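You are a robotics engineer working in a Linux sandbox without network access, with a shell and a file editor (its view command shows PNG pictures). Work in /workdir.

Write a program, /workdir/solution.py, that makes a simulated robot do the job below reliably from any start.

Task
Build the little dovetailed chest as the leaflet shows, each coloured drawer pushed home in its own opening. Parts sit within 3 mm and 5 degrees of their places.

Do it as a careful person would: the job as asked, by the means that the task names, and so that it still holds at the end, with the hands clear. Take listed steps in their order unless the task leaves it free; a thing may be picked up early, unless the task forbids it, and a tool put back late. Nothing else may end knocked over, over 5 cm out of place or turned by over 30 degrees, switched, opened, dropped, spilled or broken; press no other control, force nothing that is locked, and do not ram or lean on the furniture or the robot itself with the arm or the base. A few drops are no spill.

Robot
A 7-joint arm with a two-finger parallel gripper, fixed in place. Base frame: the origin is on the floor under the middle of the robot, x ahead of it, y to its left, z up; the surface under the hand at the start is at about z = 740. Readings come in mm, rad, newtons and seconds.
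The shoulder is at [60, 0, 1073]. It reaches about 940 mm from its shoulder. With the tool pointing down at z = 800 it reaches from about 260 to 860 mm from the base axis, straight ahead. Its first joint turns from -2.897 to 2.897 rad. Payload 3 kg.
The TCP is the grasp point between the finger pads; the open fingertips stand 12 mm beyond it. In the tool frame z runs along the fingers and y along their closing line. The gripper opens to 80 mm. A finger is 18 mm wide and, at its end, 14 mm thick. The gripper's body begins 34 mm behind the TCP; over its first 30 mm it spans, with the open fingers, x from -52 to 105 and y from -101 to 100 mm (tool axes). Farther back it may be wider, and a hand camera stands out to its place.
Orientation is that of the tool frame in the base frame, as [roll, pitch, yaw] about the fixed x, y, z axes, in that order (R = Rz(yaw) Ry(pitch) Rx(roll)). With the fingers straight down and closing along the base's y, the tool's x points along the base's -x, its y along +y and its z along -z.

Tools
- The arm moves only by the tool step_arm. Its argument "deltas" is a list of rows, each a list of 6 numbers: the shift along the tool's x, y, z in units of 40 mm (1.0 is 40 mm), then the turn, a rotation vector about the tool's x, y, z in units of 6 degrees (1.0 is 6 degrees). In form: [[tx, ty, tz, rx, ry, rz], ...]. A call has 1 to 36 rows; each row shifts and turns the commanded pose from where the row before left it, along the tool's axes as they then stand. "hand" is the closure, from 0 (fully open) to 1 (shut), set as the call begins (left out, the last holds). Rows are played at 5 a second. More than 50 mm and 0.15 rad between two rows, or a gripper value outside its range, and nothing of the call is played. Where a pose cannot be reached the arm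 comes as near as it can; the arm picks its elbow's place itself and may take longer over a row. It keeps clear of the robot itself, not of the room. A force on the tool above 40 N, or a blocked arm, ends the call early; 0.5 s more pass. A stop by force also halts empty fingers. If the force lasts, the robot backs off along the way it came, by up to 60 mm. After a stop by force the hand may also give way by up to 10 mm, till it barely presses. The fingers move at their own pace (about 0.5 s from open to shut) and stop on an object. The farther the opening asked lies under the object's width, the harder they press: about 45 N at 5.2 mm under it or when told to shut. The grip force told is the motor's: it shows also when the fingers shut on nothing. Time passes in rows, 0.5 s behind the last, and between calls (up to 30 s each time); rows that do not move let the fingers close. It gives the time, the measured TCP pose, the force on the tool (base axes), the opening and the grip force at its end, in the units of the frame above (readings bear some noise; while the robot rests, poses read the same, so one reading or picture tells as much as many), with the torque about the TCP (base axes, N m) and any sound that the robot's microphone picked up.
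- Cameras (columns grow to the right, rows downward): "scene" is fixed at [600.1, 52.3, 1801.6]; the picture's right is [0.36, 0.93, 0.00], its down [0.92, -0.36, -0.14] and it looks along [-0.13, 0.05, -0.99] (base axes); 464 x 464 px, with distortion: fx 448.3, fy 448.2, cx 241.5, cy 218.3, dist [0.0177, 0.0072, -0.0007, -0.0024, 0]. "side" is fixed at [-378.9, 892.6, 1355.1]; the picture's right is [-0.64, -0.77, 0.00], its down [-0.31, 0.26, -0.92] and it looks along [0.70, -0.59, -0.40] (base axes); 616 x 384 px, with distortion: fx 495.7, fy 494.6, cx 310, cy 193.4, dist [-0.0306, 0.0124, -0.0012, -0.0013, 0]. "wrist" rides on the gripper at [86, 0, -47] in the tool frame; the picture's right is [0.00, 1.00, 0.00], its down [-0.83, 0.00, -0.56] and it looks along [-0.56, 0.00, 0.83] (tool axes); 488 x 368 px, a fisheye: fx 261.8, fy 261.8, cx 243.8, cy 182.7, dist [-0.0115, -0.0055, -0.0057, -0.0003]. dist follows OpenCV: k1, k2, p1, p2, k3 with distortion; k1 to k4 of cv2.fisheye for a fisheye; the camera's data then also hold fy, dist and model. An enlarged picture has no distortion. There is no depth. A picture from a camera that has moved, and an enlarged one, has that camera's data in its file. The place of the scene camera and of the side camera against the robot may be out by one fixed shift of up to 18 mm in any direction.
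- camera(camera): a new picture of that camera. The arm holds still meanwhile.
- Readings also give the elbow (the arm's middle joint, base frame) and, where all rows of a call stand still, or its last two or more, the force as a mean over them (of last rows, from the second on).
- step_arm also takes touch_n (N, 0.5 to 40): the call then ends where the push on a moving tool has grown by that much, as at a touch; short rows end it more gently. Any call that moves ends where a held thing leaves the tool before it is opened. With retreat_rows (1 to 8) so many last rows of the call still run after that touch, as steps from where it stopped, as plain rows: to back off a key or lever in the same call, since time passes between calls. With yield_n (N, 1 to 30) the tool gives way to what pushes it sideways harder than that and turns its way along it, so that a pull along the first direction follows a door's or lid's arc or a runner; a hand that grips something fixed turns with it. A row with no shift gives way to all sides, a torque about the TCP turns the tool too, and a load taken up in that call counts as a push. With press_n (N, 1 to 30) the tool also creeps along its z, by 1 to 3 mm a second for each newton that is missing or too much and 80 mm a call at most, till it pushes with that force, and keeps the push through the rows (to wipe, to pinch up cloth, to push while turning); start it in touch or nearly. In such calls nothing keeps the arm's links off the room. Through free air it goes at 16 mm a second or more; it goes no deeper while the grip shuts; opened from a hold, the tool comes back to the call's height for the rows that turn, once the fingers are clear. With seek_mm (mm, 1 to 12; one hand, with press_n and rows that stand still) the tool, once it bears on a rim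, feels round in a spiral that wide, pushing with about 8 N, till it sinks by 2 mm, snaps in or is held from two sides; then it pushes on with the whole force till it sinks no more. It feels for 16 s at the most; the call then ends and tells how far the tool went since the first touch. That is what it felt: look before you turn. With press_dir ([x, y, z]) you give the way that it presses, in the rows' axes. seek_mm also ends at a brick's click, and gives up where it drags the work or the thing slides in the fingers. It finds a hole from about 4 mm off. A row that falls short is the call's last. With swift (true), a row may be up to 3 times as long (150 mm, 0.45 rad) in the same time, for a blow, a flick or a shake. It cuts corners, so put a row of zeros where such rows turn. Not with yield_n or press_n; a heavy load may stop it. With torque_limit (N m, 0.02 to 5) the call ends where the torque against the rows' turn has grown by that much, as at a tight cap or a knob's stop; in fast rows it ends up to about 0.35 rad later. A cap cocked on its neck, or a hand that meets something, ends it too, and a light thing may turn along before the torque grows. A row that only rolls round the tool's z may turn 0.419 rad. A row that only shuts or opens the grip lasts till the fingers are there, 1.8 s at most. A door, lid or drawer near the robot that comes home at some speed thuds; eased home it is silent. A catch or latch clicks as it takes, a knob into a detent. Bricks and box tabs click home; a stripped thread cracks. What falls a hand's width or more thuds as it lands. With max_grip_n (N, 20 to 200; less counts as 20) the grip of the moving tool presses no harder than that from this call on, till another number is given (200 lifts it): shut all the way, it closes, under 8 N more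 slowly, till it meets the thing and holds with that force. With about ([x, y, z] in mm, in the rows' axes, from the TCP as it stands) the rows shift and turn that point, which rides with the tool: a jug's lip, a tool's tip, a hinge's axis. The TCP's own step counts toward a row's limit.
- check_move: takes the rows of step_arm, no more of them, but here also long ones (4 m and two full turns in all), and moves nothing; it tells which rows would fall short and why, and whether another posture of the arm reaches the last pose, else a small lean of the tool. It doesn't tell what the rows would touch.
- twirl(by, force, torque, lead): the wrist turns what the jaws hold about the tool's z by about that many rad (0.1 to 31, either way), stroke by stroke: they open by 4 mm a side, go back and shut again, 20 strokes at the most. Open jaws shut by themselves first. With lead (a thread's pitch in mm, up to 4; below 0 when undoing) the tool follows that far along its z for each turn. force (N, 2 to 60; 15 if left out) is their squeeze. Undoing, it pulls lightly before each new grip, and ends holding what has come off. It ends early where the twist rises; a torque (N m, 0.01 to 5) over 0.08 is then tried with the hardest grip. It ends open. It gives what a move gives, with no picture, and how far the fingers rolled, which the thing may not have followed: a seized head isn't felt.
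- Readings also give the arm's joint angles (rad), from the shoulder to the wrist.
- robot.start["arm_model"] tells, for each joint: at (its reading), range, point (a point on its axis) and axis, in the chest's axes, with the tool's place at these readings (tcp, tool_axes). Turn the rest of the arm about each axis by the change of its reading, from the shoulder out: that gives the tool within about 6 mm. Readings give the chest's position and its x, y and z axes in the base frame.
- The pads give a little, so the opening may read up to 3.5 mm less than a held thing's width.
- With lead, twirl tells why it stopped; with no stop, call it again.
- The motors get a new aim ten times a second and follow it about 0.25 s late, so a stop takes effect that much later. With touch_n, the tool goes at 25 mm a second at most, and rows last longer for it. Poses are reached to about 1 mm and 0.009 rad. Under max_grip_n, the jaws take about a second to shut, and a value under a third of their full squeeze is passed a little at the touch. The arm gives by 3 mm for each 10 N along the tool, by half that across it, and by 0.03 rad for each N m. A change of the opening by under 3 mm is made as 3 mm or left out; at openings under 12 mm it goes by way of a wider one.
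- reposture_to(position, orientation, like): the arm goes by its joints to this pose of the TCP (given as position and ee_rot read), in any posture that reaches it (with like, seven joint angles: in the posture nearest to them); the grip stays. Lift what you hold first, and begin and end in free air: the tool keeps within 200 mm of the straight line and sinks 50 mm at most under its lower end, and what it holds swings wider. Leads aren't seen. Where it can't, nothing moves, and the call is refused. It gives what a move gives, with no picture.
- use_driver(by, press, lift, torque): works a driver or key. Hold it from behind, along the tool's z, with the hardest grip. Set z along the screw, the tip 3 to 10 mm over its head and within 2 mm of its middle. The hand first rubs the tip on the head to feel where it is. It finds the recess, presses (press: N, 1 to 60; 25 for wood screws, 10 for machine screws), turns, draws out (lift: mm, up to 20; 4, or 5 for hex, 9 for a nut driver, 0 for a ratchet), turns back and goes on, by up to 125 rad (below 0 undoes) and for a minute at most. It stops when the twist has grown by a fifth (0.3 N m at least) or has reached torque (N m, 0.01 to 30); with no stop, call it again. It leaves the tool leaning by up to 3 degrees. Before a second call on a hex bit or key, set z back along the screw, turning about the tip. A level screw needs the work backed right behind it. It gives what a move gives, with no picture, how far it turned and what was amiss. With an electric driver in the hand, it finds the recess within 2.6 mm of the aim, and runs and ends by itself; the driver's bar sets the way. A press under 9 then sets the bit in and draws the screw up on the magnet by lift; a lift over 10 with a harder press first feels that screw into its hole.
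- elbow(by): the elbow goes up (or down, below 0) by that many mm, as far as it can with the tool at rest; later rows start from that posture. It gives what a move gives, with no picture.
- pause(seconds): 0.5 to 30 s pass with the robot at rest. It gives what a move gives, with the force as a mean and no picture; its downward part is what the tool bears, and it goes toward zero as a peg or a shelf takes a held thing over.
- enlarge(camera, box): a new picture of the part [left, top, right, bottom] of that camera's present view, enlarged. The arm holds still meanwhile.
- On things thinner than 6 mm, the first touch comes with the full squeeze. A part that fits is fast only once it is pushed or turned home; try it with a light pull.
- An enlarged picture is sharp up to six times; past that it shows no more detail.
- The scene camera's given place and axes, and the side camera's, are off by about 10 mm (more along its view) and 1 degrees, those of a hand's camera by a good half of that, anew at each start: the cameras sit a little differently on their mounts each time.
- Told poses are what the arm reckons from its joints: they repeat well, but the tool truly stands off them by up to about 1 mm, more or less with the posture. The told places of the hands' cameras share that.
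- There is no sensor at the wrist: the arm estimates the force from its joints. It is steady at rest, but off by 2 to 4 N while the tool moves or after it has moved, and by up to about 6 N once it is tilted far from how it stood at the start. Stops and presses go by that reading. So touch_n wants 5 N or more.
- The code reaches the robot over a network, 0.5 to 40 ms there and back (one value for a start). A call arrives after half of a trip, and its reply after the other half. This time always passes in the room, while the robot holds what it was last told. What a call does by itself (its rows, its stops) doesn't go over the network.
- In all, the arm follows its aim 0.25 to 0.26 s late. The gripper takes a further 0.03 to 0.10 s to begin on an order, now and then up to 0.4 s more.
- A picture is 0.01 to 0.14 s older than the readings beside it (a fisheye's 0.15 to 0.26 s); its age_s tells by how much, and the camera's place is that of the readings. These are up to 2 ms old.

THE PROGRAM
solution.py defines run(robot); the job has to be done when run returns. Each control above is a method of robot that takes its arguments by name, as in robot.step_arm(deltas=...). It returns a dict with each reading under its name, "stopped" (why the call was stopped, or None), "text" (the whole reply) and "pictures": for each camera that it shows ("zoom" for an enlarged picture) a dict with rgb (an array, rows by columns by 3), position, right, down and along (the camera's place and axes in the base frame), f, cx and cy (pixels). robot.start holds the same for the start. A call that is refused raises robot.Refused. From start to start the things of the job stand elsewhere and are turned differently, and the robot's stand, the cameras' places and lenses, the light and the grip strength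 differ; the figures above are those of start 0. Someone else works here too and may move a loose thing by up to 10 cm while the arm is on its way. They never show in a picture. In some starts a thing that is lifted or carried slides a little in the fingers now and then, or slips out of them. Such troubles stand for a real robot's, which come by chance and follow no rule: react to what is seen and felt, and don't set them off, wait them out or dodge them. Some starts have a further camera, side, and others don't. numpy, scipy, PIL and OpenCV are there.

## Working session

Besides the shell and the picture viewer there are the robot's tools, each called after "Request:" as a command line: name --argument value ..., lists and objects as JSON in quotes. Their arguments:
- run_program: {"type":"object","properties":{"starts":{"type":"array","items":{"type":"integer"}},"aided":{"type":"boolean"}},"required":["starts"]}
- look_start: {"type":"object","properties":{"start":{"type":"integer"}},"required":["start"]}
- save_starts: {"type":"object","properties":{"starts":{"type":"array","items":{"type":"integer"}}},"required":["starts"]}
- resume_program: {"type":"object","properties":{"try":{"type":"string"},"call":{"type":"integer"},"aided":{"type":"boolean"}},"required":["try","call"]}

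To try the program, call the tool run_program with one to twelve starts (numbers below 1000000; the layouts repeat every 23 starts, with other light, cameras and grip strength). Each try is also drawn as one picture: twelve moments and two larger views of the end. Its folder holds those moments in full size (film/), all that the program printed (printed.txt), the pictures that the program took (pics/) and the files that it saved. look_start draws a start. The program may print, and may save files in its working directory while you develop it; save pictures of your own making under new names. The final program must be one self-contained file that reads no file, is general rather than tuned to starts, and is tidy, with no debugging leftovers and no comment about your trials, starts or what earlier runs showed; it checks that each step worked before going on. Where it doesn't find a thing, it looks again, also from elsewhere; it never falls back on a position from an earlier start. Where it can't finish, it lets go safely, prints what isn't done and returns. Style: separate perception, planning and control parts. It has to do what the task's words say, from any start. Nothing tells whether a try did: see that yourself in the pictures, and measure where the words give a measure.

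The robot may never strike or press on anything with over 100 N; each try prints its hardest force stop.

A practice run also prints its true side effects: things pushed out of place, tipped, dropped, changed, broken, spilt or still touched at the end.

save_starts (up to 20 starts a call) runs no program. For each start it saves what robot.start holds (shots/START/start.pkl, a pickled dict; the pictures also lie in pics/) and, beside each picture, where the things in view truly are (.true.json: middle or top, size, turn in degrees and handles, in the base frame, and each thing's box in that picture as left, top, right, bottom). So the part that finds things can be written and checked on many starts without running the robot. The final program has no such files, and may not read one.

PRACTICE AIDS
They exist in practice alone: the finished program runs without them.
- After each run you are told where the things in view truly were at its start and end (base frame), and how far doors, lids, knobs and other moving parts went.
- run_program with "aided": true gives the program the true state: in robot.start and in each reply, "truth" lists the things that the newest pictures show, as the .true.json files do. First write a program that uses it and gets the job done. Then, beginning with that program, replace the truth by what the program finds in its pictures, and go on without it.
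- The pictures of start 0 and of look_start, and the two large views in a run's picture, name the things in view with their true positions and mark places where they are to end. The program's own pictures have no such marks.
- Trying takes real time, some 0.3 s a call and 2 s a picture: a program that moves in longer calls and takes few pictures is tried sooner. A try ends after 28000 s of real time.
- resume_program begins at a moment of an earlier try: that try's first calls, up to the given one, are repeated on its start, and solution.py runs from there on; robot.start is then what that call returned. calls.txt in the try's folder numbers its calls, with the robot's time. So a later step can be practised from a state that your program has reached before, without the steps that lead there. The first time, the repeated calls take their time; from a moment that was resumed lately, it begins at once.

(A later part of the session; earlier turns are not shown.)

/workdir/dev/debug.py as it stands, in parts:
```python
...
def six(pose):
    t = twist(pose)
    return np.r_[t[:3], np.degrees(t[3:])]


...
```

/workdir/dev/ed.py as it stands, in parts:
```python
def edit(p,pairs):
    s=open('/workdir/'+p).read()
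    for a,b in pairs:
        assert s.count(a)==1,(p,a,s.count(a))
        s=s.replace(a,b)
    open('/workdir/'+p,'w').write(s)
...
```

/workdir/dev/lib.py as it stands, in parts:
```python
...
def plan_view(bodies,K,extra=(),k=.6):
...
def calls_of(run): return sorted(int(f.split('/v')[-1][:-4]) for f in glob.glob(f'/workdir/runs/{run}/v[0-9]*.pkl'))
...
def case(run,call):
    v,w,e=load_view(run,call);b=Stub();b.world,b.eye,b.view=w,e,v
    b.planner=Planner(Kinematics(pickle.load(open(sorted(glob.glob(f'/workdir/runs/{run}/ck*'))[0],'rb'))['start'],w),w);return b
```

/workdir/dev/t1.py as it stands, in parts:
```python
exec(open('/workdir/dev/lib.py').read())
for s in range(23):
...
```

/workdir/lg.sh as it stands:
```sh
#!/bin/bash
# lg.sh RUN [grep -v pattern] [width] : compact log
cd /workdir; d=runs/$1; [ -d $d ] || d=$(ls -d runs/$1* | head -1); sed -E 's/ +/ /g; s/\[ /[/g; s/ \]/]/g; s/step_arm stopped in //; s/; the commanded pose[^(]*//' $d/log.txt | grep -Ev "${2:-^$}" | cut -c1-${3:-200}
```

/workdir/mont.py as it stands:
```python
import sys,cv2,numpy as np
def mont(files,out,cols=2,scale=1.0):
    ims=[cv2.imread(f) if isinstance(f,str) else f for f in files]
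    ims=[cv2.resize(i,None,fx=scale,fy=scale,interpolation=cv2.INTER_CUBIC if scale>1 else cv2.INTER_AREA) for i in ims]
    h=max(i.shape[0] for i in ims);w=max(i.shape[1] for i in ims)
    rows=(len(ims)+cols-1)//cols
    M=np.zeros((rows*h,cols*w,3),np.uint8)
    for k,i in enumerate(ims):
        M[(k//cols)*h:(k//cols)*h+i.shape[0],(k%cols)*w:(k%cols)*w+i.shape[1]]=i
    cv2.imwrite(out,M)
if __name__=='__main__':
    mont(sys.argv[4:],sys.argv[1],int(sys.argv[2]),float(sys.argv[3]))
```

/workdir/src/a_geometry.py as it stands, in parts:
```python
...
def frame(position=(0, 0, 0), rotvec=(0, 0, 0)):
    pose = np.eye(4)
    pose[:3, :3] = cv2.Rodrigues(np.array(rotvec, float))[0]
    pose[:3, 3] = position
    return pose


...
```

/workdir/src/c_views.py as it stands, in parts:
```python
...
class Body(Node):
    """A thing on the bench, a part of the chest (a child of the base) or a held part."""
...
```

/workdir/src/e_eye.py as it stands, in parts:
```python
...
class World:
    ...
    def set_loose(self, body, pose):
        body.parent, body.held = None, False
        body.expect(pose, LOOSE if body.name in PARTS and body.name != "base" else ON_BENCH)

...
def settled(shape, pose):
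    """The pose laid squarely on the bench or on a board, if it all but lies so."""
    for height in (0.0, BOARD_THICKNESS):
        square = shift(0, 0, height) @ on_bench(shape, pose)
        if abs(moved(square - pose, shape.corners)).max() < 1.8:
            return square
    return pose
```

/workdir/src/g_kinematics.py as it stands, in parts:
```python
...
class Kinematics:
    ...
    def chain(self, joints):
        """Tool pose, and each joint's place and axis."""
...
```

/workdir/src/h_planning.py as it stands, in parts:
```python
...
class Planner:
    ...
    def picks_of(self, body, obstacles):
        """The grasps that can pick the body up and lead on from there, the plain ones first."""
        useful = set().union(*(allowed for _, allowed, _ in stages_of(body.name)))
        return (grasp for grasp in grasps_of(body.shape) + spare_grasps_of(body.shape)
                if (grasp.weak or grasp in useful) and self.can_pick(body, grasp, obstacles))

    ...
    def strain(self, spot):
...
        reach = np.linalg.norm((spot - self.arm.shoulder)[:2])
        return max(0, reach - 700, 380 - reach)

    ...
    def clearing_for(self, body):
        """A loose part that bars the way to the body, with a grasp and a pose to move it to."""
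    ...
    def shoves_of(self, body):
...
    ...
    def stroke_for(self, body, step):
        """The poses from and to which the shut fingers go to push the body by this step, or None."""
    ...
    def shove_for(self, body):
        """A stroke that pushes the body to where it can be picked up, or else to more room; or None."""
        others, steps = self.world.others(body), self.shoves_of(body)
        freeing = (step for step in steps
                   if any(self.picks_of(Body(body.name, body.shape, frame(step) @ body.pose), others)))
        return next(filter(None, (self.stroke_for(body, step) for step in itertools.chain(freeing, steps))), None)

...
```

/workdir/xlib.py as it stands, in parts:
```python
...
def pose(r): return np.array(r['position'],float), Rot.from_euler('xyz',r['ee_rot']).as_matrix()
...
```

```bash
cd /workdir && sed -n 400,700p src/h_planning.py; cat dev/debug.py dev/d_all.py
```

```text
        """Poses through which the chest can slide and turn to `site`, or None."""
        start, obstacles = self.world["base"].pose, self.world.others(*self.world.chest)
        need = min(8.0, room_for(BASE, start, obstacles) - 0.5)
        step = site[:3, 3] - start[:3, 3]
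        turn = wrapped(heading(site[:, 0]) - heading(start[:, 0]))
        slides = np.linspace(0, 1, 2 + int(np.linalg.norm(step) / 10))
        for angle, when in itertools.product((turn, turn - 360 * np.sign(turn)), (1.0, 0.5, 0.0)):
            turns = np.linspace(0, angle, 2 + int(abs(angle) / 6))
            stages = ([(s, 0) for s in slides if s < when] + [(when, t) for t in turns]
                      + [(s, angle) for s in slides if s > when])
            way = [frame(s * step) @ start @ rz(t) for s, t in stages]
            if all(room_for(BASE, pose, obstacles) > need for pose in way):
                return way
        return None

    def on_known_bench(self):
        """A test of whether points lie among the things that stand on the bench."""
        known = [o for o in self.world.others() if o.name in FIXTURES or o.name == "base"]
        sides = ConvexHull(np.vstack([moved(o.pose, o.shape.corners)[:, :2] for o in known])).equations
        return lambda points: (points[:, :2] @ sides[:, :2].T + sides[:, 2]).max() < 25

    def strain(self, spot):
        """How far a spot is outside the ring in which the arm works easily."""
        reach = np.linalg.norm((spot - self.arm.shoulder)[:2])
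        return max(0, reach - 700, 380 - reach)

    def resting_places(self, body, stance, keep_off=()):
        """Free poses on the bench for the body in this stance, the handiest first."""
        shape, base, others = body.shape, self.world["base"].pose, self.world.others(body)
        boards, is_on_bench = [o for o in others if o.name.endswith("board")], self.on_known_bench()
        middle, steps = moved(base, (0, -170, 0)), np.arange(-420, 421, 30.0)
        spots = [middle + (x, y, 0) for x, y in itertools.product(steps, steps)]
        for spot in sorted(spots, key=lambda spot: np.linalg.norm(spot - middle) + 3 * self.strain(spot)):
            if not is_on_bench(spot[None]) or any(np.linalg.norm((spot - p)[:2]) < 180 for p in keep_off):
                continue
            for turn in (0, 30, -30, 60, -60, 90, -90, 120, -120, 150, -150, 180):
                pose = on_bench(shape, frame(spot) @ rz(heading(base[:, 0]) + turn) @ stance)
                under = [board for board in boards if is_over(moved(pose, shape.corners), board)]
                pose = lifted(pose, BOARD_THICKNESS * len(under))
                if (is_on_bench(moved(pose, shape.corners))
                        and room_for(shape, pose, [o for o in others if o not in under]) > 12):
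                    yield Body(body.name, shape, pose)

    def staging_for(self, body):
        """A grasp, and a pose to set the body down in, that bring it nearer to being fitted."""
        world, name, shape = self.world, body.name, body.shape
        base, others, beside = world["base"].pose, world.others(body), world.others(body, *world.chest)
        picks = list(self.picks_of(body, others))
        for stance, allowed, onward in stages_of(name):
            firsts = sorted((g for g in picks if g in allowed), key=lambda g: effort(g, body.pose, stance))[:8]
            finals = [g for g in onward if g in fitting_grasps(name)]
            wanted = sorted(onward, key=lambda g: effort(g, stance))[:6]
            if finals and firsts:
                wanted = [g for g in finals if self.can_insert(name, g, base, beside)][:2]
            for staged in self.resting_places(body, stance) if firsts and wanted else ():
                if any(self.can_pick(staged, g, others, 10.0) for g in wanted):
                    for grasp in firsts:
                        if self.can_pick(staged, grasp, others, 6.0):
                            return grasp, staged.pose
        return self.propping_for(body, [grasp for grasp in picks if grasp.weak])

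    def propping_for(self, body, grasps):
        """One of these weak grasps, and a pose on the chest (or else one with more room) to take the body to."""
        base, others = self.world["base"], self.world.others(body)
        options = []
        for prop in PROPS[body.shape] if grasps else ():
            staged = Body(body.name, body.shape, base.pose @ prop)
            if room_for(body.shape, staged.pose, self.world.others(body, base)) > -1:
                onward = set(self.picks_of(staged, others))
                ranks = [rank for rank, (_, allowed, _) in enumerate(stages_of(body.name)) if allowed & onward]
                options += [(ranks[0] + effort(grasp, body.pose, staged.pose), grasp, staged)
                            for grasp in grasps if ranks]
        for _, grasp, staged in sorted(options, key=lambda option: option[0]):
            if self.can_pick(staged, grasp, others, 3.0):
                return grasp, staged.pose
        return self.parking_for(body, grasps[:8], levelled(body.pose), [body.pose[:3, 3]])

    def parking_for(self, body, grasps, stance, keep_off):
        """One of the grasps, and a pose away from the points `keep_off` to set the body down in."""
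        others = self.world.others(body)
        for staged in self.resting_places(body, stance, keep_off) if grasps else ():
            for grasp in grasps:
                if self.can_pick(staged, grasp, others, 6.0):
                    return grasp, staged.pose
        return None

    def clearing_for(self, body):
        """A loose part that bars the way to the body, with a grasp and a pose to move it to."""
        world, others = self.world, self.world.others(body)
        loose = sorted((o for o in world.loose if o is not body), key=lambda o: gap_between(o.pose, body.pose)[0])
        grasps = list(self.picks_of(body, [o for o in others if o not in loose]))
        for count, part in enumerate(loose):
            rest = [o for o in others if o not in loose[:count + 1]]
            if any(has_room(body.pose, grasp, rest) for grasp in grasps):
                picks = list(itertools.islice(self.picks_of(part, world.others(part)), 8))
                parking = self.parking_for(part, picks, levelled(part.pose), [body.pose[:3, 3]])
                return parking and (part, *parking)
        return None

    def shoves_of(self, body):
        """Shifts by which the body can slide along the bench, roughly the most useful first."""
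        others, is_on_bench, found = self.world.others(body), self.on_known_bench(), []
        bars = [other for other in others if not other.name.endswith("board")]
        # It slides off the loose parts on which it lies.
        others = [o for o in others if o not in self.world.loose or room_for(body.shape, body.pose, [o]) > 3]
        need = min(0.0, room_for(body.shape, lifted(body.pose, 3), others)) - 0.5
        for bearing in range(0, 360, 20):
            for stroke in range(15, 106, 15):
                step = stroke * rz(bearing)[:3, 0]
                pose = frame(step) @ body.pose
                if room_for(body.shape, lifted(pose, 3), others) < need:
                    break
                merit = room_for(body.shape, pose, bars) + stroke / 8 - 0.3 * self.strain(pose[:3, 3])
                found.append((merit + 50 * is_on_bench(pose[None, :3, 3]) + 10 * self.random.random(), step))
        return [step for _, step in sorted(found, key=lambda entry: -entry[0])]

    def stroke_for(self, body, step):
        """The poses from and to which the shut fingers go to push the body by this step, or None."""
        others, fingers = self.world.others(body), Volume(finger_solids(0))
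        way, across, points = unit(step), unit(np.cross(step, UP)), moved(body.pose, body.shape.wire)
        for aside in (0, 12, -12):
            middle = body.pose[:3, 3] + aside * across
            line = points[abs((points - middle) @ across) < 13]
            ahead = (line - middle) @ way
            spot, height = middle + (ahead.min() - 22) * way, line[ahead < ahead.min() + 6, 2].min() + 2
            for lean, turn in itertools.product((0, 30, -30, 45, -45), (0, 90, 180, 270)):
                start = backed(frame(spot) @ tool_down(heading(way) + turn, lean), 12)
                start = lifted(start, height - lowest(fingers, start))
                end = frame(step + 10 * way) @ start
                poses = [lifted(start, 40), *(blend(start, end, k / 6) for k in range(7)), lifted(end, 40)]
                if (room_for(hand_volume(0), start, [body]) > 3 and is_free(poses, 0, others, 1.0)
                        and self.reaches(poses)):
                    return start, end
        return None

    def shove_for(self, body):
        """A stroke that pushes the body to where it can be picked up, or else to more room; or None."""
        others, steps = self.world.others(body), self.shoves_of(body)
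        freeing = (step for step in steps
                   if any(self.picks_of(Body(body.name, body.shape, frame(step) @ body.pose), others)))
        return next(filter(None, (self.stroke_for(body, step) for step in itertools.chain(freeing, steps))), None)

    def sites(self):
        """Free poses for the chest near the present one, with the cost of getting there."""
        world, is_on_bench = self.world, self.on_known_bench()
        base, obstacles = world["base"].pose, world.others(*world.chest)
        steps = np.arange(-120, 121, 30.0)
        moves = [(np.hypot(x, y) / 40 + abs(turn) / 150, x, y, turn)
                 for x, y, turn in itertools.product(steps, steps, np.arange(-165, 181, 15))]
        for cost, x, y, turn in sorted(moves):
            site = shift(x, y) @ base @ rz(turn)
            if cost == 0 or (is_on_bench(moved(site, BASE.corners)) and room_for(BASE, site, obstacles) > 12):
                yield cost, site

    def way_to_site(self, names):
        """The chest's way to a near pose at which these parts can be fitted in turn, or None."""
        world, needs = self.world, []
        for count, name in enumerate(names, 1):
            obstacles = [o for o in world.others(*world.chest) if o.name not in names[:count]]
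            picks = list(itertools.islice(self.picks_of(world[name], obstacles), 30))
            needs.append((name, fitting_grasps(name)[:6], picks, obstacles))

        def extra_cost(site, name, inserts, picks, obstacles):
            if name in DRAWERS and self.push_for(name, site, obstacles, 6.0) is None:
                return np.inf
            chest = [Body(part.name, part.shape, site @ part.pose) for part in parts_before(name)]
            pose, direct = world[name].pose, [g for g in picks if g in fitting_grasps(name)]
            staged = not picks and room_for(world[name].shape, pose, chest) >= FAR
            for grasp in direct + picks:
                if is_free([pose @ grasp.tool, backed(pose @ grasp.tool)], grasp.opening, chest, 10):
                    staged = True
                    if grasp not in direct:
                        break
                    if self.can_insert(name, grasp, site, obstacles, 6.0):
                        return min(grasp.cost - direct[0].cost, STAGING_COST)
            if staged and any(self.can_insert(name, g, site, obstacles, 6.0) for g in inserts):
                return STAGING_COST * bool(direct)
            return np.inf

        best, way = np.inf, None
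        for cost, site in self.sites():
            if cost > best - 0.5:
                break
            for need in needs:
                later = names.index(need[0])
                cost += min(extra_cost(site, *need), RESITING_COST * (1 + 1 / later) if later else np.inf)
                if cost >= best:
                    needs.insert(0, needs.pop([n is need for n in needs].index(True)))
                    break
            else:
                found = [] if np.allclose(site, world["base"].pose) else self.sliding_way(site)
                if found is not None:
                    best, way = cost, found
        log("site cost", best)  #dev
        return way

    def can_fit_here(self, name):
        """Whether the chest stands so that the part can be picked up and put in."""
        world = self.world
        base, obstacles = world["base"].pose, world.others(world[name], *world.chest)
        return (any(self.picks_of(world[name], world.others(*world.loose)))
                and any(self.can_insert(name, grasp, base, obstacles) for grasp in fitting_grasps(name))
                and (name not in DRAWERS or self.push_for(name, base, obstacles) is not None))

    def viewpoints(self, target, yaws, distance, mount, gap, lean):
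        """Free tool poses from which the camera looks at `target` along one of the yaws."""
        obstacles = self.world.others()
        for farther, yaw, more in itertools.product((0, 50), yaws, (0, 15, -15, 30, -30)):
            tool = tool_down(yaw, lean + more)
            camera = tool @ mount
            tool[:3, 3] = target - (distance + farther) * camera[:3, 2] - camera[:3, 3]
            if hand_room(tool, gap, obstacles) > 25 and self.arm.posture(tool) is not None:
                yield tool


class Router:
    """Finds ways through the air for the hand, and what it holds, from one pose to another."""

    def __init__(self, kinematics, world, gap, start, joints, goal):
        self.arm, self.obstacles, self.load, self.gap = kinematics, world.others(), world.load, gap
        self.start, self.joints, self.goal = start, joints, goal
        self.room_at_ends = np.minimum([self.room(start), self.room(goal)], 8.0) - 2

    def bottom(self, tool):
        hand = lowest(hand_volume(round(self.gap)), tool)
        return min(hand, lowest(self.load.shape, tool @ self.load.pose)) if self.load else hand

    def room(self, tool):
        carried = room_for(self.load.shape, tool @ self.load.pose, self.obstacles) if self.load else FAR
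        return min(hand_room(tool, self.gap, self.obstacles), carried, self.bottom(tool) - TABLE)

    def is_clear(self, way, clearance):
        """Whether the arm can go this way with this much room; right over its ends, less will do."""
        ends = np.array([self.start[:2, 3], self.goal[:2, 3]])
        joints, margin = self.joints, min(0.0, self.arm.margin(self.joints)) - SLACK
        for before, after in zip([self.start] + way, way):
            count = 2 + int(gap_between(before, after)[0] / 45)
            for pose in (blend(before, after, (k + 1) / count) for k in range(count)):
                need = min(clearance, (self.room_at_ends + 0.25 * np.linalg.norm(ends - pose[:2, 3], axis=1)).min())
                joints = self.arm.follow(joints, pose)
                if joints is None or self.arm.margin(joints) < margin or self.room(pose) < need:
                    return False
        return True

    def raised(self, pose, joints, height):
        """The pose, and its joints, lifted towards `height` as far as the arm goes."""
        while pose[2, 3] < height - 1:
            higher = lifted(pose, min(25.0, height - pose[2, 3]))
            moved_joints = self.arm.follow(joints, higher)
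            if moved_joints is None or self.arm.margin(moved_joints) < min(0.0, self.arm.margin(joints)):
                break
            pose, joints = higher, moved_joints
        return pose, joints

    def swing(self, first, last):
        """Tool poses as the joints go evenly from one set of readings to another."""
        distance = gap_between(self.arm.chain(first)[0], self.arm.chain(last)[0])[0]
        count = 1 + int(max(abs(last - first).max() / 0.14, distance / 42))
        return [self.arm.chain(first + (last - first) * k / count)[0] for k in range(1, count)]

    def lowered(self, way):
        """The way brought down to just above what it passes over, so that nothing could fall far."""
        least, heights = min(self.start[2, 3], self.goal[2, 3]), []
        for pose in way[:-1]:
            while (step := min(self.room(pose) - 28, pose[2, 3] - least)) > 2:
                pose = lifted(pose, -step)
            heights.append(pose[2, 3])
        return [lifted(pose, min(0.0, max(heights[max(k - 1, 0):k + 2]) - pose[2, 3]))
                for k, pose in enumerate(way[:-1])] + way[-1:]

    def ways(self):
        """Lists of tool poses that lead to the goal without touching anything, the lowest first."""
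        arm, start, goal = self.arm, self.start, self.goal
        final = arm.posture(goal, SLACK)
        tops = [moved(o.pose, o.shape.corners)[:, 2].max() for o in self.obstacles if o.name != "leaflet"]
        ceiling = max(tops) + 25 if len(tops) > 3 else TABLE + 150
        hang = max(pose[2, 3] - self.bottom(pose) for pose in (start, goal))
        heights = [ceiling + hang + more for more in (0, 50, 110, 170)]
        distance, angle = gap_between(start, goal)
        if distance < 130 and angle < 70:
            heights.insert(0, 0.0)
        for clearance, detour, height in itertools.product((20, 9), (False, True), heights) if final is not None else ():
            (up, first), (over, last) = self.raised(start, self.joints, height), self.raised(goal, final, height)
            stops = [first, last]
            if detour:
                stops[1:1] = [joints for joints in map(arm.posture, (arm.at_ease(up, height), arm.at_ease(over, height)))
                              if joints is not None]
            way = [up, *(pose for a, b in zip(stops, stops[1:]) for pose in self.swing(a, b)), over, goal]
            if self.is_clear(way, clearance):
                low = self.load and self.lowered(way)
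                yield low if low and self.is_clear(low, clearance) else way


# ---------------- development hooks ----------------
import pickle, time, traceback, base64, zlib
np.set_printoptions(precision=2, suppress=True, linewidth=200)
DEV = {"calls": 0, "t": 0.0, "n": 0, "views": [], "cpu": time.process_time(), "truth": {}}


def _fmt(x):
    if isinstance(x, (float, np.floating)):
        return "%.2f" % x
    if isinstance(x, (tuple, list)):
        return "(" + " ".join(_fmt(y) for y in x) + ")"
    return str(x)


def log(*args):
    with open("log.txt", "a") as f:
        print("[%d %.0fs]" % (DEV["calls"], DEV["t"]), *[_fmt(a) for a in args], file=f)


def six(pose):
    t = twist(pose)
    return np.r_[t[:3], np.degrees(t[3:])]


def overlay(view, bodies, others=(), k=2):
    im = cv2.resize(np.clip(view.image, 0, 255).astype(np.uint8)[..., ::-1], None, fx=k, fy=k, interpolation=cv2.INTER_CUBIC)
    for b in bodies:
        if not isinstance(b.shape, Shape):
            continue
        c = view.edges_in_sight(b, (*bodies, *others))
        if not len(c):
            continue
        e = view.measure(b, c, 2); px, o, s = view.pixels(e.points), e.offsets, e.strength
        for u, oo, ss in zip(px, o, s):
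            cv2.circle(im, tuple(((u * k + (k - 1) / 2) * 16).astype(int)), 14, (0, 255, 0) if ss > .3 and abs(oo) < 1 else (255, 0, 255), -1, cv2.LINE_AA, 4)
    return im


def show(tag, views, bodies):
    t = time.process_time()
    ims = [overlay(v, bodies) for v in views]
    h = max(i.shape[0] for i in ims)
    im = np.hstack([cv2.copyMakeBorder(i, 0, h - i.shape[0], 0, 0, 0) for i in ims])
    DEV["n"] += 1
    cv2.imwrite("o%03d_%s.jpg" % (DEV["calls"], tag.replace(" ", "_")), im, [1, 88])


class Counted:
    def __init__(self, robot):
        self._robot, self.start, self.Refused = robot, robot.start, robot.Refused

    def sabotage(self, kw):
        b = DEV.get("builder")
        load = b and b.world.load
        if not load:
            self.__dict__["left"] = None
            return None
        if self.__dict__.get("left") is None:
            self.left = 10 ** 6
            key = load.name.split()[-1]
            if DROPS.get(key, 0) > self.__dict__.setdefault("rng", np.random.default_rng(SEED + int(abs(self.start["position"][0] * 1000 + self.start["position"][1] * 10)))).random():
                DROPS[key] -= 1
                self.left = int(self.rng.integers(*ROWS))
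        rows = kw["deltas"]
        moving = sum(any(abs(x) > 1e-9 for x in r) for r in rows)
        if self.left >= moving or len(kw) > 1:
            self.left -= moving
            return None
        k = max(self.left, 0); self.left = 10 ** 6
        if k:
            DEV["calls"] += 1; self._robot.step_arm(deltas=rows[:k])
        DEV["calls"] += 2
        self._robot.step_arm(deltas=rows[k:k + 2], hand=float(np.clip(1 - (b.arm.gap + 8) / 80, 0, 1)))
        r = dict(self._robot.step_arm(deltas=[[0] * 6], hand=1.0))
        r["stopped"] = "injected drop"
        log("INJECT", load.name, r["position"], r["finger_gap"])
        return r

    def __getattr__(self, name):
        def call(**kw):
            r = self.sabotage(kw) if name == "step_arm" else None
            if r is None:
                DEV["calls"] += 1
                r = getattr(self._robot, name)(**kw)
            DEV["t"] = r.get("t", DEV["t"])
            if r.get("stopped"):
                log("STOPPED", name, r["stopped"], r.get("contact_force"))
            snd = [l for l in r["text"].splitlines() if "sound" in l.lower() or "heard" in l.lower()]
            if snd:
                log("SOUND", snd)
            if name == "enlarge":
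                DEV["zoom"] = r["pictures"]["zoom"]
            if "truth" in r:
                DEV["truth"] = r["truth"]
            return r
        return call


_window = Eye.window


def _logged_window(self, middle, half):
    v = _window(self, middle, half)
    v.call = DEV["calls"]
    z = DEV["zoom"]
    if DEV.get("builder"):
        st = snapshot(DEV["builder"]); del st["start"]
        st.update(tool=self.arm.pose, gap=self.arm.gap, png=cv2.imencode(".png", z["rgb"][..., ::-1])[1], lens={k: z[k] for k in ("f", "cx", "cy")})
        pickle.dump(st, open("v%03d.pkl" % v.call, "wb"))
    return v


Eye.window = _logged_window


def snapshot(builder):
    w = builder.world
    return {"bodies": [(b.name, b.local, b.prior, b.spread, b.held, None if b.parent is None else "base" if not b.held else b.parent.local) for b in w.bodies.values()],
          "racks": [(r.shape.low, r.shape.high, r.pose) for r in w.racks], "mount": (builder.eye.mount.local, builder.eye.mount.prior), "tint": builder.eye.tint,
          "start": DEV.get("start"), "calls": DEV["calls"], "last_seen": w.last_seen}


def checkpoint(builder):
    log("checkpoint", len(builder.world.chest))
    pickle.dump(snapshot(builder), open("ck%03d.pkl" % DEV["calls"], "wb"))


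def restore(builder, st):
    w = builder.world
    for name, local, prior, spread, held, parent in st["bodies"]:
        b = w.bodies[name] = Body(name, PARTS[name][0] if name in PARTS else FIXTURES[name], local)
        b.prior, b.spread, b.held = prior, spread, held
    for name, local, prior, spread, held, parent in st["bodies"]:
        if held:
            w.set_held(w[name], local); w[name].parent.local = parent
        elif parent is not None:
            w[name].parent = w["base"]
    for lo, hi, pose in st["racks"]:
        w.racks.append(Body("rack", Volume([block(lo[0], hi[0], lo[1], hi[1], lo[2], hi[2])]), pose))
    builder.eye.mount.local, builder.eye.mount.prior = st["mount"]
    builder.eye.tint = st["tint"]


RESUME = None
DROPS, SEED, ROWS = {}, 0, (3, 13)
SCRIPT = None


def run(robot):
    robot = Counted(robot)
    st = pickle.loads(zlib.decompress(base64.b64decode(RESUME))) if RESUME else None
    now = robot.start
    if st:
        DEV["calls"] = st["calls"]; robot.start = st["start"]
    first = robot.start
    DEV["start"] = {k: v for k, v in first.items() if k != "pictures"}
    DEV["start"]["pictures"] = {n: {**p, "rgb": np.zeros_like(p["rgb"])} for n, p in first["pictures"].items()}
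    b = DEV["builder"] = Builder(robot)
    if st:
        restore(b, st); b.arm._note(now); b.arm.at_rest = False; b.arm.aim = b.arm.pose
        b.arm.held_width = max(b.arm.gap, 4.0) if b.world.load else 0.0
        b.done = {p.name for p in b.world.chest}; b.sited = len(b.done) > 2; b.world.last_seen.update({k: v if isinstance(v, list) else [] if v is None else [v] for k, v in st.get("last_seen", {}).items()})
    try:
        if st and b.world.load and b.arm.has_dropped and not SCRIPT:
            b.handler.empty_hand(); b.review()
        SCRIPT(b) if SCRIPT else b.build()
        b.finish()
    except Exception:
        log(traceback.format_exc()); print(traceback.format_exc().splitlines()[-1])
    log("cpu", time.process_time() - DEV["cpu"])
DROPS = {"side": .4, "back": .35, "divider": .45, "shelf": .45, "top": .35, "red": .25, "yellow": .25, "blue": .25, "green": .25}
ROWS = (3, 13)
```

```bash
cd /workdir && cat dev/lib.py dev/ed.py resume.sh sm.sh; grep -n -E "shove|checkpoint|TROUBLE|INJECT" runs/041_start33/log.txt | cut -c1-200 | head -30
```

```text
import glob,sys,pickle,json,time
sys.path.insert(0,'/workdir')
for _f in sorted(glob.glob('/workdir/src/[a-s]_*.py')):
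    exec(compile(open(_f).read(),_f,'exec'))
from tr import truth
from mont import mont
np.set_printoptions(precision=2,suppress=True,linewidth=170)
def start_of(s): return pickle.load(open(f'/workdir/shots/{s}/start.pkl','rb'))
NAMES={'chest base':'base','chest back panel':'back','chest divider':'divider','chest shelf':'shelf','chest top':'top','red brad drawer':'red','yellow brad drawer':'yellow','blue brad drawer':'blue','green brad drawer':'green','chest leaflet':'leaflet'}
def true_bodies(things):
    out={}
    for t in things:
        n=NAMES.get(t['name'],t['name']);P=shift(*t['centre'])@rz(t['yaw'])
        if n=='chest side':
            n='left side' if t['tilt']>90 else 'right side'
            if t['tilt']>90: P=P@rx(180)
        if n=='carcase board': P[2,3]=745.5
        out[n]=Body(n,PARTS[n][0] if n in PARTS else FIXTURES[n],P);out[n].tilt=t['tilt']%180
    return out
def told_mount(pic,tool):
    C=frame(pic['position']);C[:3,:3]=Rotation.from_matrix(np.array([pic['right'],pic['down'],pic['along']]).T).as_matrix()
    return inv(tool)@C
def survey_of(s):
    st,L=pickle.load(open(glob.glob(f'/workdir/runs/01[23]_start{s}/survey.pkl')[0],'rb'))
    m=Node(told_mount(L[0][1],L[0][0]),(5,5,5,.7,.7,.7))
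    return st,[View(z,P,80,m) for P,z in L],m
SURVEYS=list(range(18))+[19,21]
def overlay(view,bodies,others=(),k=2):
    im=cv2.resize(np.clip(view.image,0,255).astype(np.uint8)[...,::-1],None,fx=k,fy=k,interpolation=cv2.INTER_CUBIC)
    for b in bodies:
        P=view.pose_of(b);c=view.open_edges(b.shape,P);c=c[view.shows(moved(P,b.shape.edge_points[c]),[o for o in (*bodies,*others) if o is not b])]
        if not len(c): continue
        pts,px,al=view.lines(b.shape,P,c);o,s,n=view.nearest_edges(px,al,2,np.full(len(c),4.))
        for u,oo,ss in zip(px,o,s): cv2.circle(im,tuple(((u*k+(k-1)/2)*16).astype(int)),10,(0,255,0) if ss>.3 and abs(oo)<1 else (255,0,255),-1,cv2.LINE_AA,4)
    return im
def plan_view(bodies,K,extra=(),k=.6):
    im=np.full((int(1000*k),int(1500*k),3),255,np.uint8)
    px=lambda p:(np.c_[750-p[:,1],1000-p[:,0]]*k).astype(np.int32)
    cv2.circle(im,tuple(px(K.shoulder[None])[0]),8,(0,0,0),-1)
    col={'red':(0,0,255),'yellow':(0,200,255),'blue':(255,0,0),'green':(0,160,0)}
    for b in bodies:
        for so in b.shape.solids: cv2.polylines(im,[cv2.convexHull(px(moved(b.pose,so.corners)))],True,col.get(b.name,(90,90,90)),1)
        cv2.putText(im,b.name[:5],tuple(px(b.pose[None,:3,3])[0]),0,.35,(0,0,0))
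    for v,P in extra:
        for so in v.solids: cv2.polylines(im,[cv2.convexHull(px(moved(P,so.corners)))],True,(255,0,255),1)
    return im
_src=open('/workdir/dev/debug.py').read()
exec(_src[:_src.index('class Counted')]+_src[_src.index('def snapshot'):_src.index('RESUME = None')])
def log(*a): print(*[_fmt(x) for x in a])
def show(*a): pass
class Stub: pass
def load_view(run,call):
    st=pickle.load(open(f'/workdir/runs/{run}/v{call:03d}.pkl','rb'));b=Stub();b.world=World();b.eye=Eye.__new__(Eye);b.eye.mount=Node(np.eye(4),(5,5,5,.7,.7,.7));restore(b,st)
    v=View({**st['lens'],'rgb':cv2.imdecode(st['png'],1)[...,::-1]},st['tool'],round(st['gap']),b.eye.mount);v.call=call
    return v,b.world,b.eye
def calls_of(run): return sorted(int(f.split('/v')[-1][:-4]) for f in glob.glob(f'/workdir/runs/{run}/v[0-9]*.pkl'))
def load_ck(run,call):
    st=pickle.load(open(f'/workdir/runs/{run}/ck{call:03d}.pkl','rb'));b=Stub();b.world=World();b.eye=Eye.__new__(Eye);b.eye.mount=Node(np.eye(4),(5,5,5,.7,.7,.7));restore(b,st)
    b.planner=Planner(Kinematics(st['start'],b.world),b.world);return b
def case(run,call):
    v,w,e=load_view(run,call);b=Stub();b.world,b.eye,b.view=w,e,v
    b.planner=Planner(Kinematics(pickle.load(open(sorted(glob.glob(f'/workdir/runs/{run}/ck*'))[0],'rb'))['start'],w),w);return b
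def edit(p,pairs):
    s=open('/workdir/'+p).read()
    for a,b in pairs:
        assert s.count(a)==1,(p,a,s.count(a))
        s=s.replace(a,b)
    open('/workdir/'+p,'w').write(s)
def between(p,a,b,new):
    s=open('/workdir/'+p).read();i=s.index(a);j=s.index(b,i) if b else len(s)
    open('/workdir/'+p,'w').write(s[:i]+new+s[j:])
#!/bin/bash
# resume.sh runs/NNN_startS CALL [script.py] -> solution.py that resumes from that checkpoint
cd /workdir; python3 - "$1" "$2" > dev/_resume.py <<'P'
import sys,zlib,base64
print("RESUME = %r"%base64.b64encode(zlib.compress(open("%s/ck%03d.pkl"%(sys.argv[1],int(sys.argv[2])),"rb").read())).decode())
P
./build.sh dev/debug.py dev/_resume.py $3
#!/bin/bash
# sm.sh NNN : one-screen summary of a run
cd /workdir; for d in $(ls -d runs/$1_* | sort -V); do echo "== $d $(tail -1 $d/log.txt)"; ./lg.sh ${d#runs/} '^$' ${2:-130} | grep -E "${3:-TROUBLE|INJECT|shove|stage|Error|fell short|SOUND|blocked|left the tool}" | head -${4:-14}; done
39:[49 150s] checkpoint 1
45:[63 171s] INJECT right side (771.70 -89.30 892.90) 0.00
47:[63 175s] TROUBLE the part has slipped out of the fingers
48:[63 175s] checkpoint 1
79:[113 284s] checkpoint 2
89:[127 322s] shove right side ([ 789.1  -165.15  786.92   76.07  163.14   -0.  ] [ 819.75 -139.43  786.92   76.07  163.14   -0.  ])
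90:[134 344s] TROUBLE the right side cannot be gripped
91:[134 344s] checkpoint 2
109:[158 424s] shove right side ([ 800.54 -124.53  787.75  119.96  -83.99   49.69] [894.51 -90.33 787.75 119.96 -83.99  49.69])
110:[165 448s] TROUBLE the right side cannot be gripped
111:[165 448s] checkpoint 2
129:[187 527s] shove right side None
130:[187 527s] TROUBLE the right side cannot be gripped
131:[187 527s] checkpoint 2
149:[210 626s] shove right side None
150:[210 626s] TROUBLE the right side cannot be gripped
151:[210 626s] checkpoint 2
169:[233 724s] shove right side None
170:[233 724s] TROUBLE the right side cannot be gripped
171:[233 724s] checkpoint 2
189:[257 826s] shove right side None
190:[257 826s] TROUBLE the right side cannot be gripped
191:[257 826s] checkpoint 2
209:[280 928s] shove right side None
210:[280 928s] TROUBLE the right side cannot be gripped
211:[280 928s] checkpoint 2
229:[303 1020s] shove right side None
230:[303 1020s] TROUBLE the right side cannot be gripped
231:[303 1020s] checkpoint 2
249:[326 1116s] shove right side None
```

```bash
cd /workdir && cat > dev/t50.py <<'E'
exec(open('/workdir/dev/ed.py').read())
import os
if not os.path.exists('/tmp/t50done'):
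    edit('src/h_planning.py',[("itertools.product((0, 30, -30, 45, -45), (0, 90, 180, 270))","itertools.product((0, 15, -15, 30, -30, 45, -45), (0, 90, 180, 270))"),
("""        return next(filter(None, (self.stroke_for(body, step) for step in itertools.chain(freeing, steps))), None)
""","""        easing = (step for step in steps if self.strain(body.pose[:3, 3] + step) <= self.strain(body.pose[:3, 3]))
        return next(filter(None, (self.stroke_for(body, step) for step in itertools.chain(freeing, easing))), None)
""")])
    open('/tmp/t50done','w')
exec(open('/workdir/dev/lib.py').read())
cs=calls_of('041_start33')
for target in (127,158,187):
    c=max(x for x in cs if x<=target)
    b=case('041_start33',c); body=b.world['right side']; print(c,six(body.pose))
    b.world.set_loose(body, settled(body.shape, body.pose))
    t=time.time()
    others=b.world.others(body)
    steps=b.planner.shoves_of(body); print(len(steps),[tuple(s[:2].round()) for s in steps[:12]])
    fr=[s for s in steps if any(b.planner.picks_of(Body(body.name,body.shape,frame(s)@body.pose),others))]
    print('freeing',[tuple(s[:2].round()) for s in fr[:12]])
    print('clearing',b.planner.clearing_for(body))
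    s=b.planner.shove_for(body); print(s and [six(p) for p in s],time.time()-t)
    cv2.imwrite(f'/workdir/v/sh{target}.png',plan_view(b.world.others(),b.planner.arm,k=.9)[50:600,400:1050])
mont('/workdir/v/sh.png',3,0.8,[f'/workdir/v/sh{t}.png' for t in (127,158,187)]) if False else None
E
python3 dev/t50.py 2>&1 | sed 's/np.float64//g' | cut -c1-400; python3 mont.py v/sh.png 3 0.8 v/sh127.png v/sh158.png v/sh187.png
```

```text
127 [ 852.02 -112.42  766.5    -6.5    85.04  -31.21]
23 [((-80.0), (-67.0)), ((-69.0), (-58.0)), ((-57.0), (-48.0)), ((57.0), (48.0)), ((99.0), (36.0)), ((34.0), (29.0)), ((-46.0), (-39.0)), ((85.0), (31.0)), ((70.0), (26.0)), ((-34.0), (-29.0)), ((-23.0), (-19.0)), ((23.0), (19.0))]
freeing [((23.0), (19.0))]
clearing None
[array([ 789.11, -165.2 ,  786.79,   76.07,  163.14,   -0.  ]), array([ 819.76, -139.49,  786.79,   76.07,  163.14,   -0.  ])] 8.672766208648682
158 [875.34 -93.53 762.9   -5.43  90.21 -30.43]
26 [((85.0), (31.0)), ((56.0), (21.0)), ((99.0), (36.0)), ((34.0), (29.0)), ((42.0), (15.0)), ((70.0), (26.0)), ((11.0), (10.0)), ((28.0), (10.0)), ((14.0), (5.0)), ((105.0), (0.0)), ((90.0), (0.0)), ((-11.0), (-10.0))]
freeing []
clearing None
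None 7.263439655303955
187 [890.5  -85.19 745.02  -0.73  90.17   0.5 ]
18 [((85.0), (31.0)), ((34.0), (29.0)), ((56.0), (21.0)), ((90.0), (0.0)), ((70.0), (26.0)), ((42.0), (15.0)), ((75.0), (0.0)), ((11.0), (10.0)), ((23.0), (19.0)), ((14.0), (5.0)), ((28.0), (10.0)), ((15.0), (0.0))]
freeing []
clearing None
None 9.167296171188354
```

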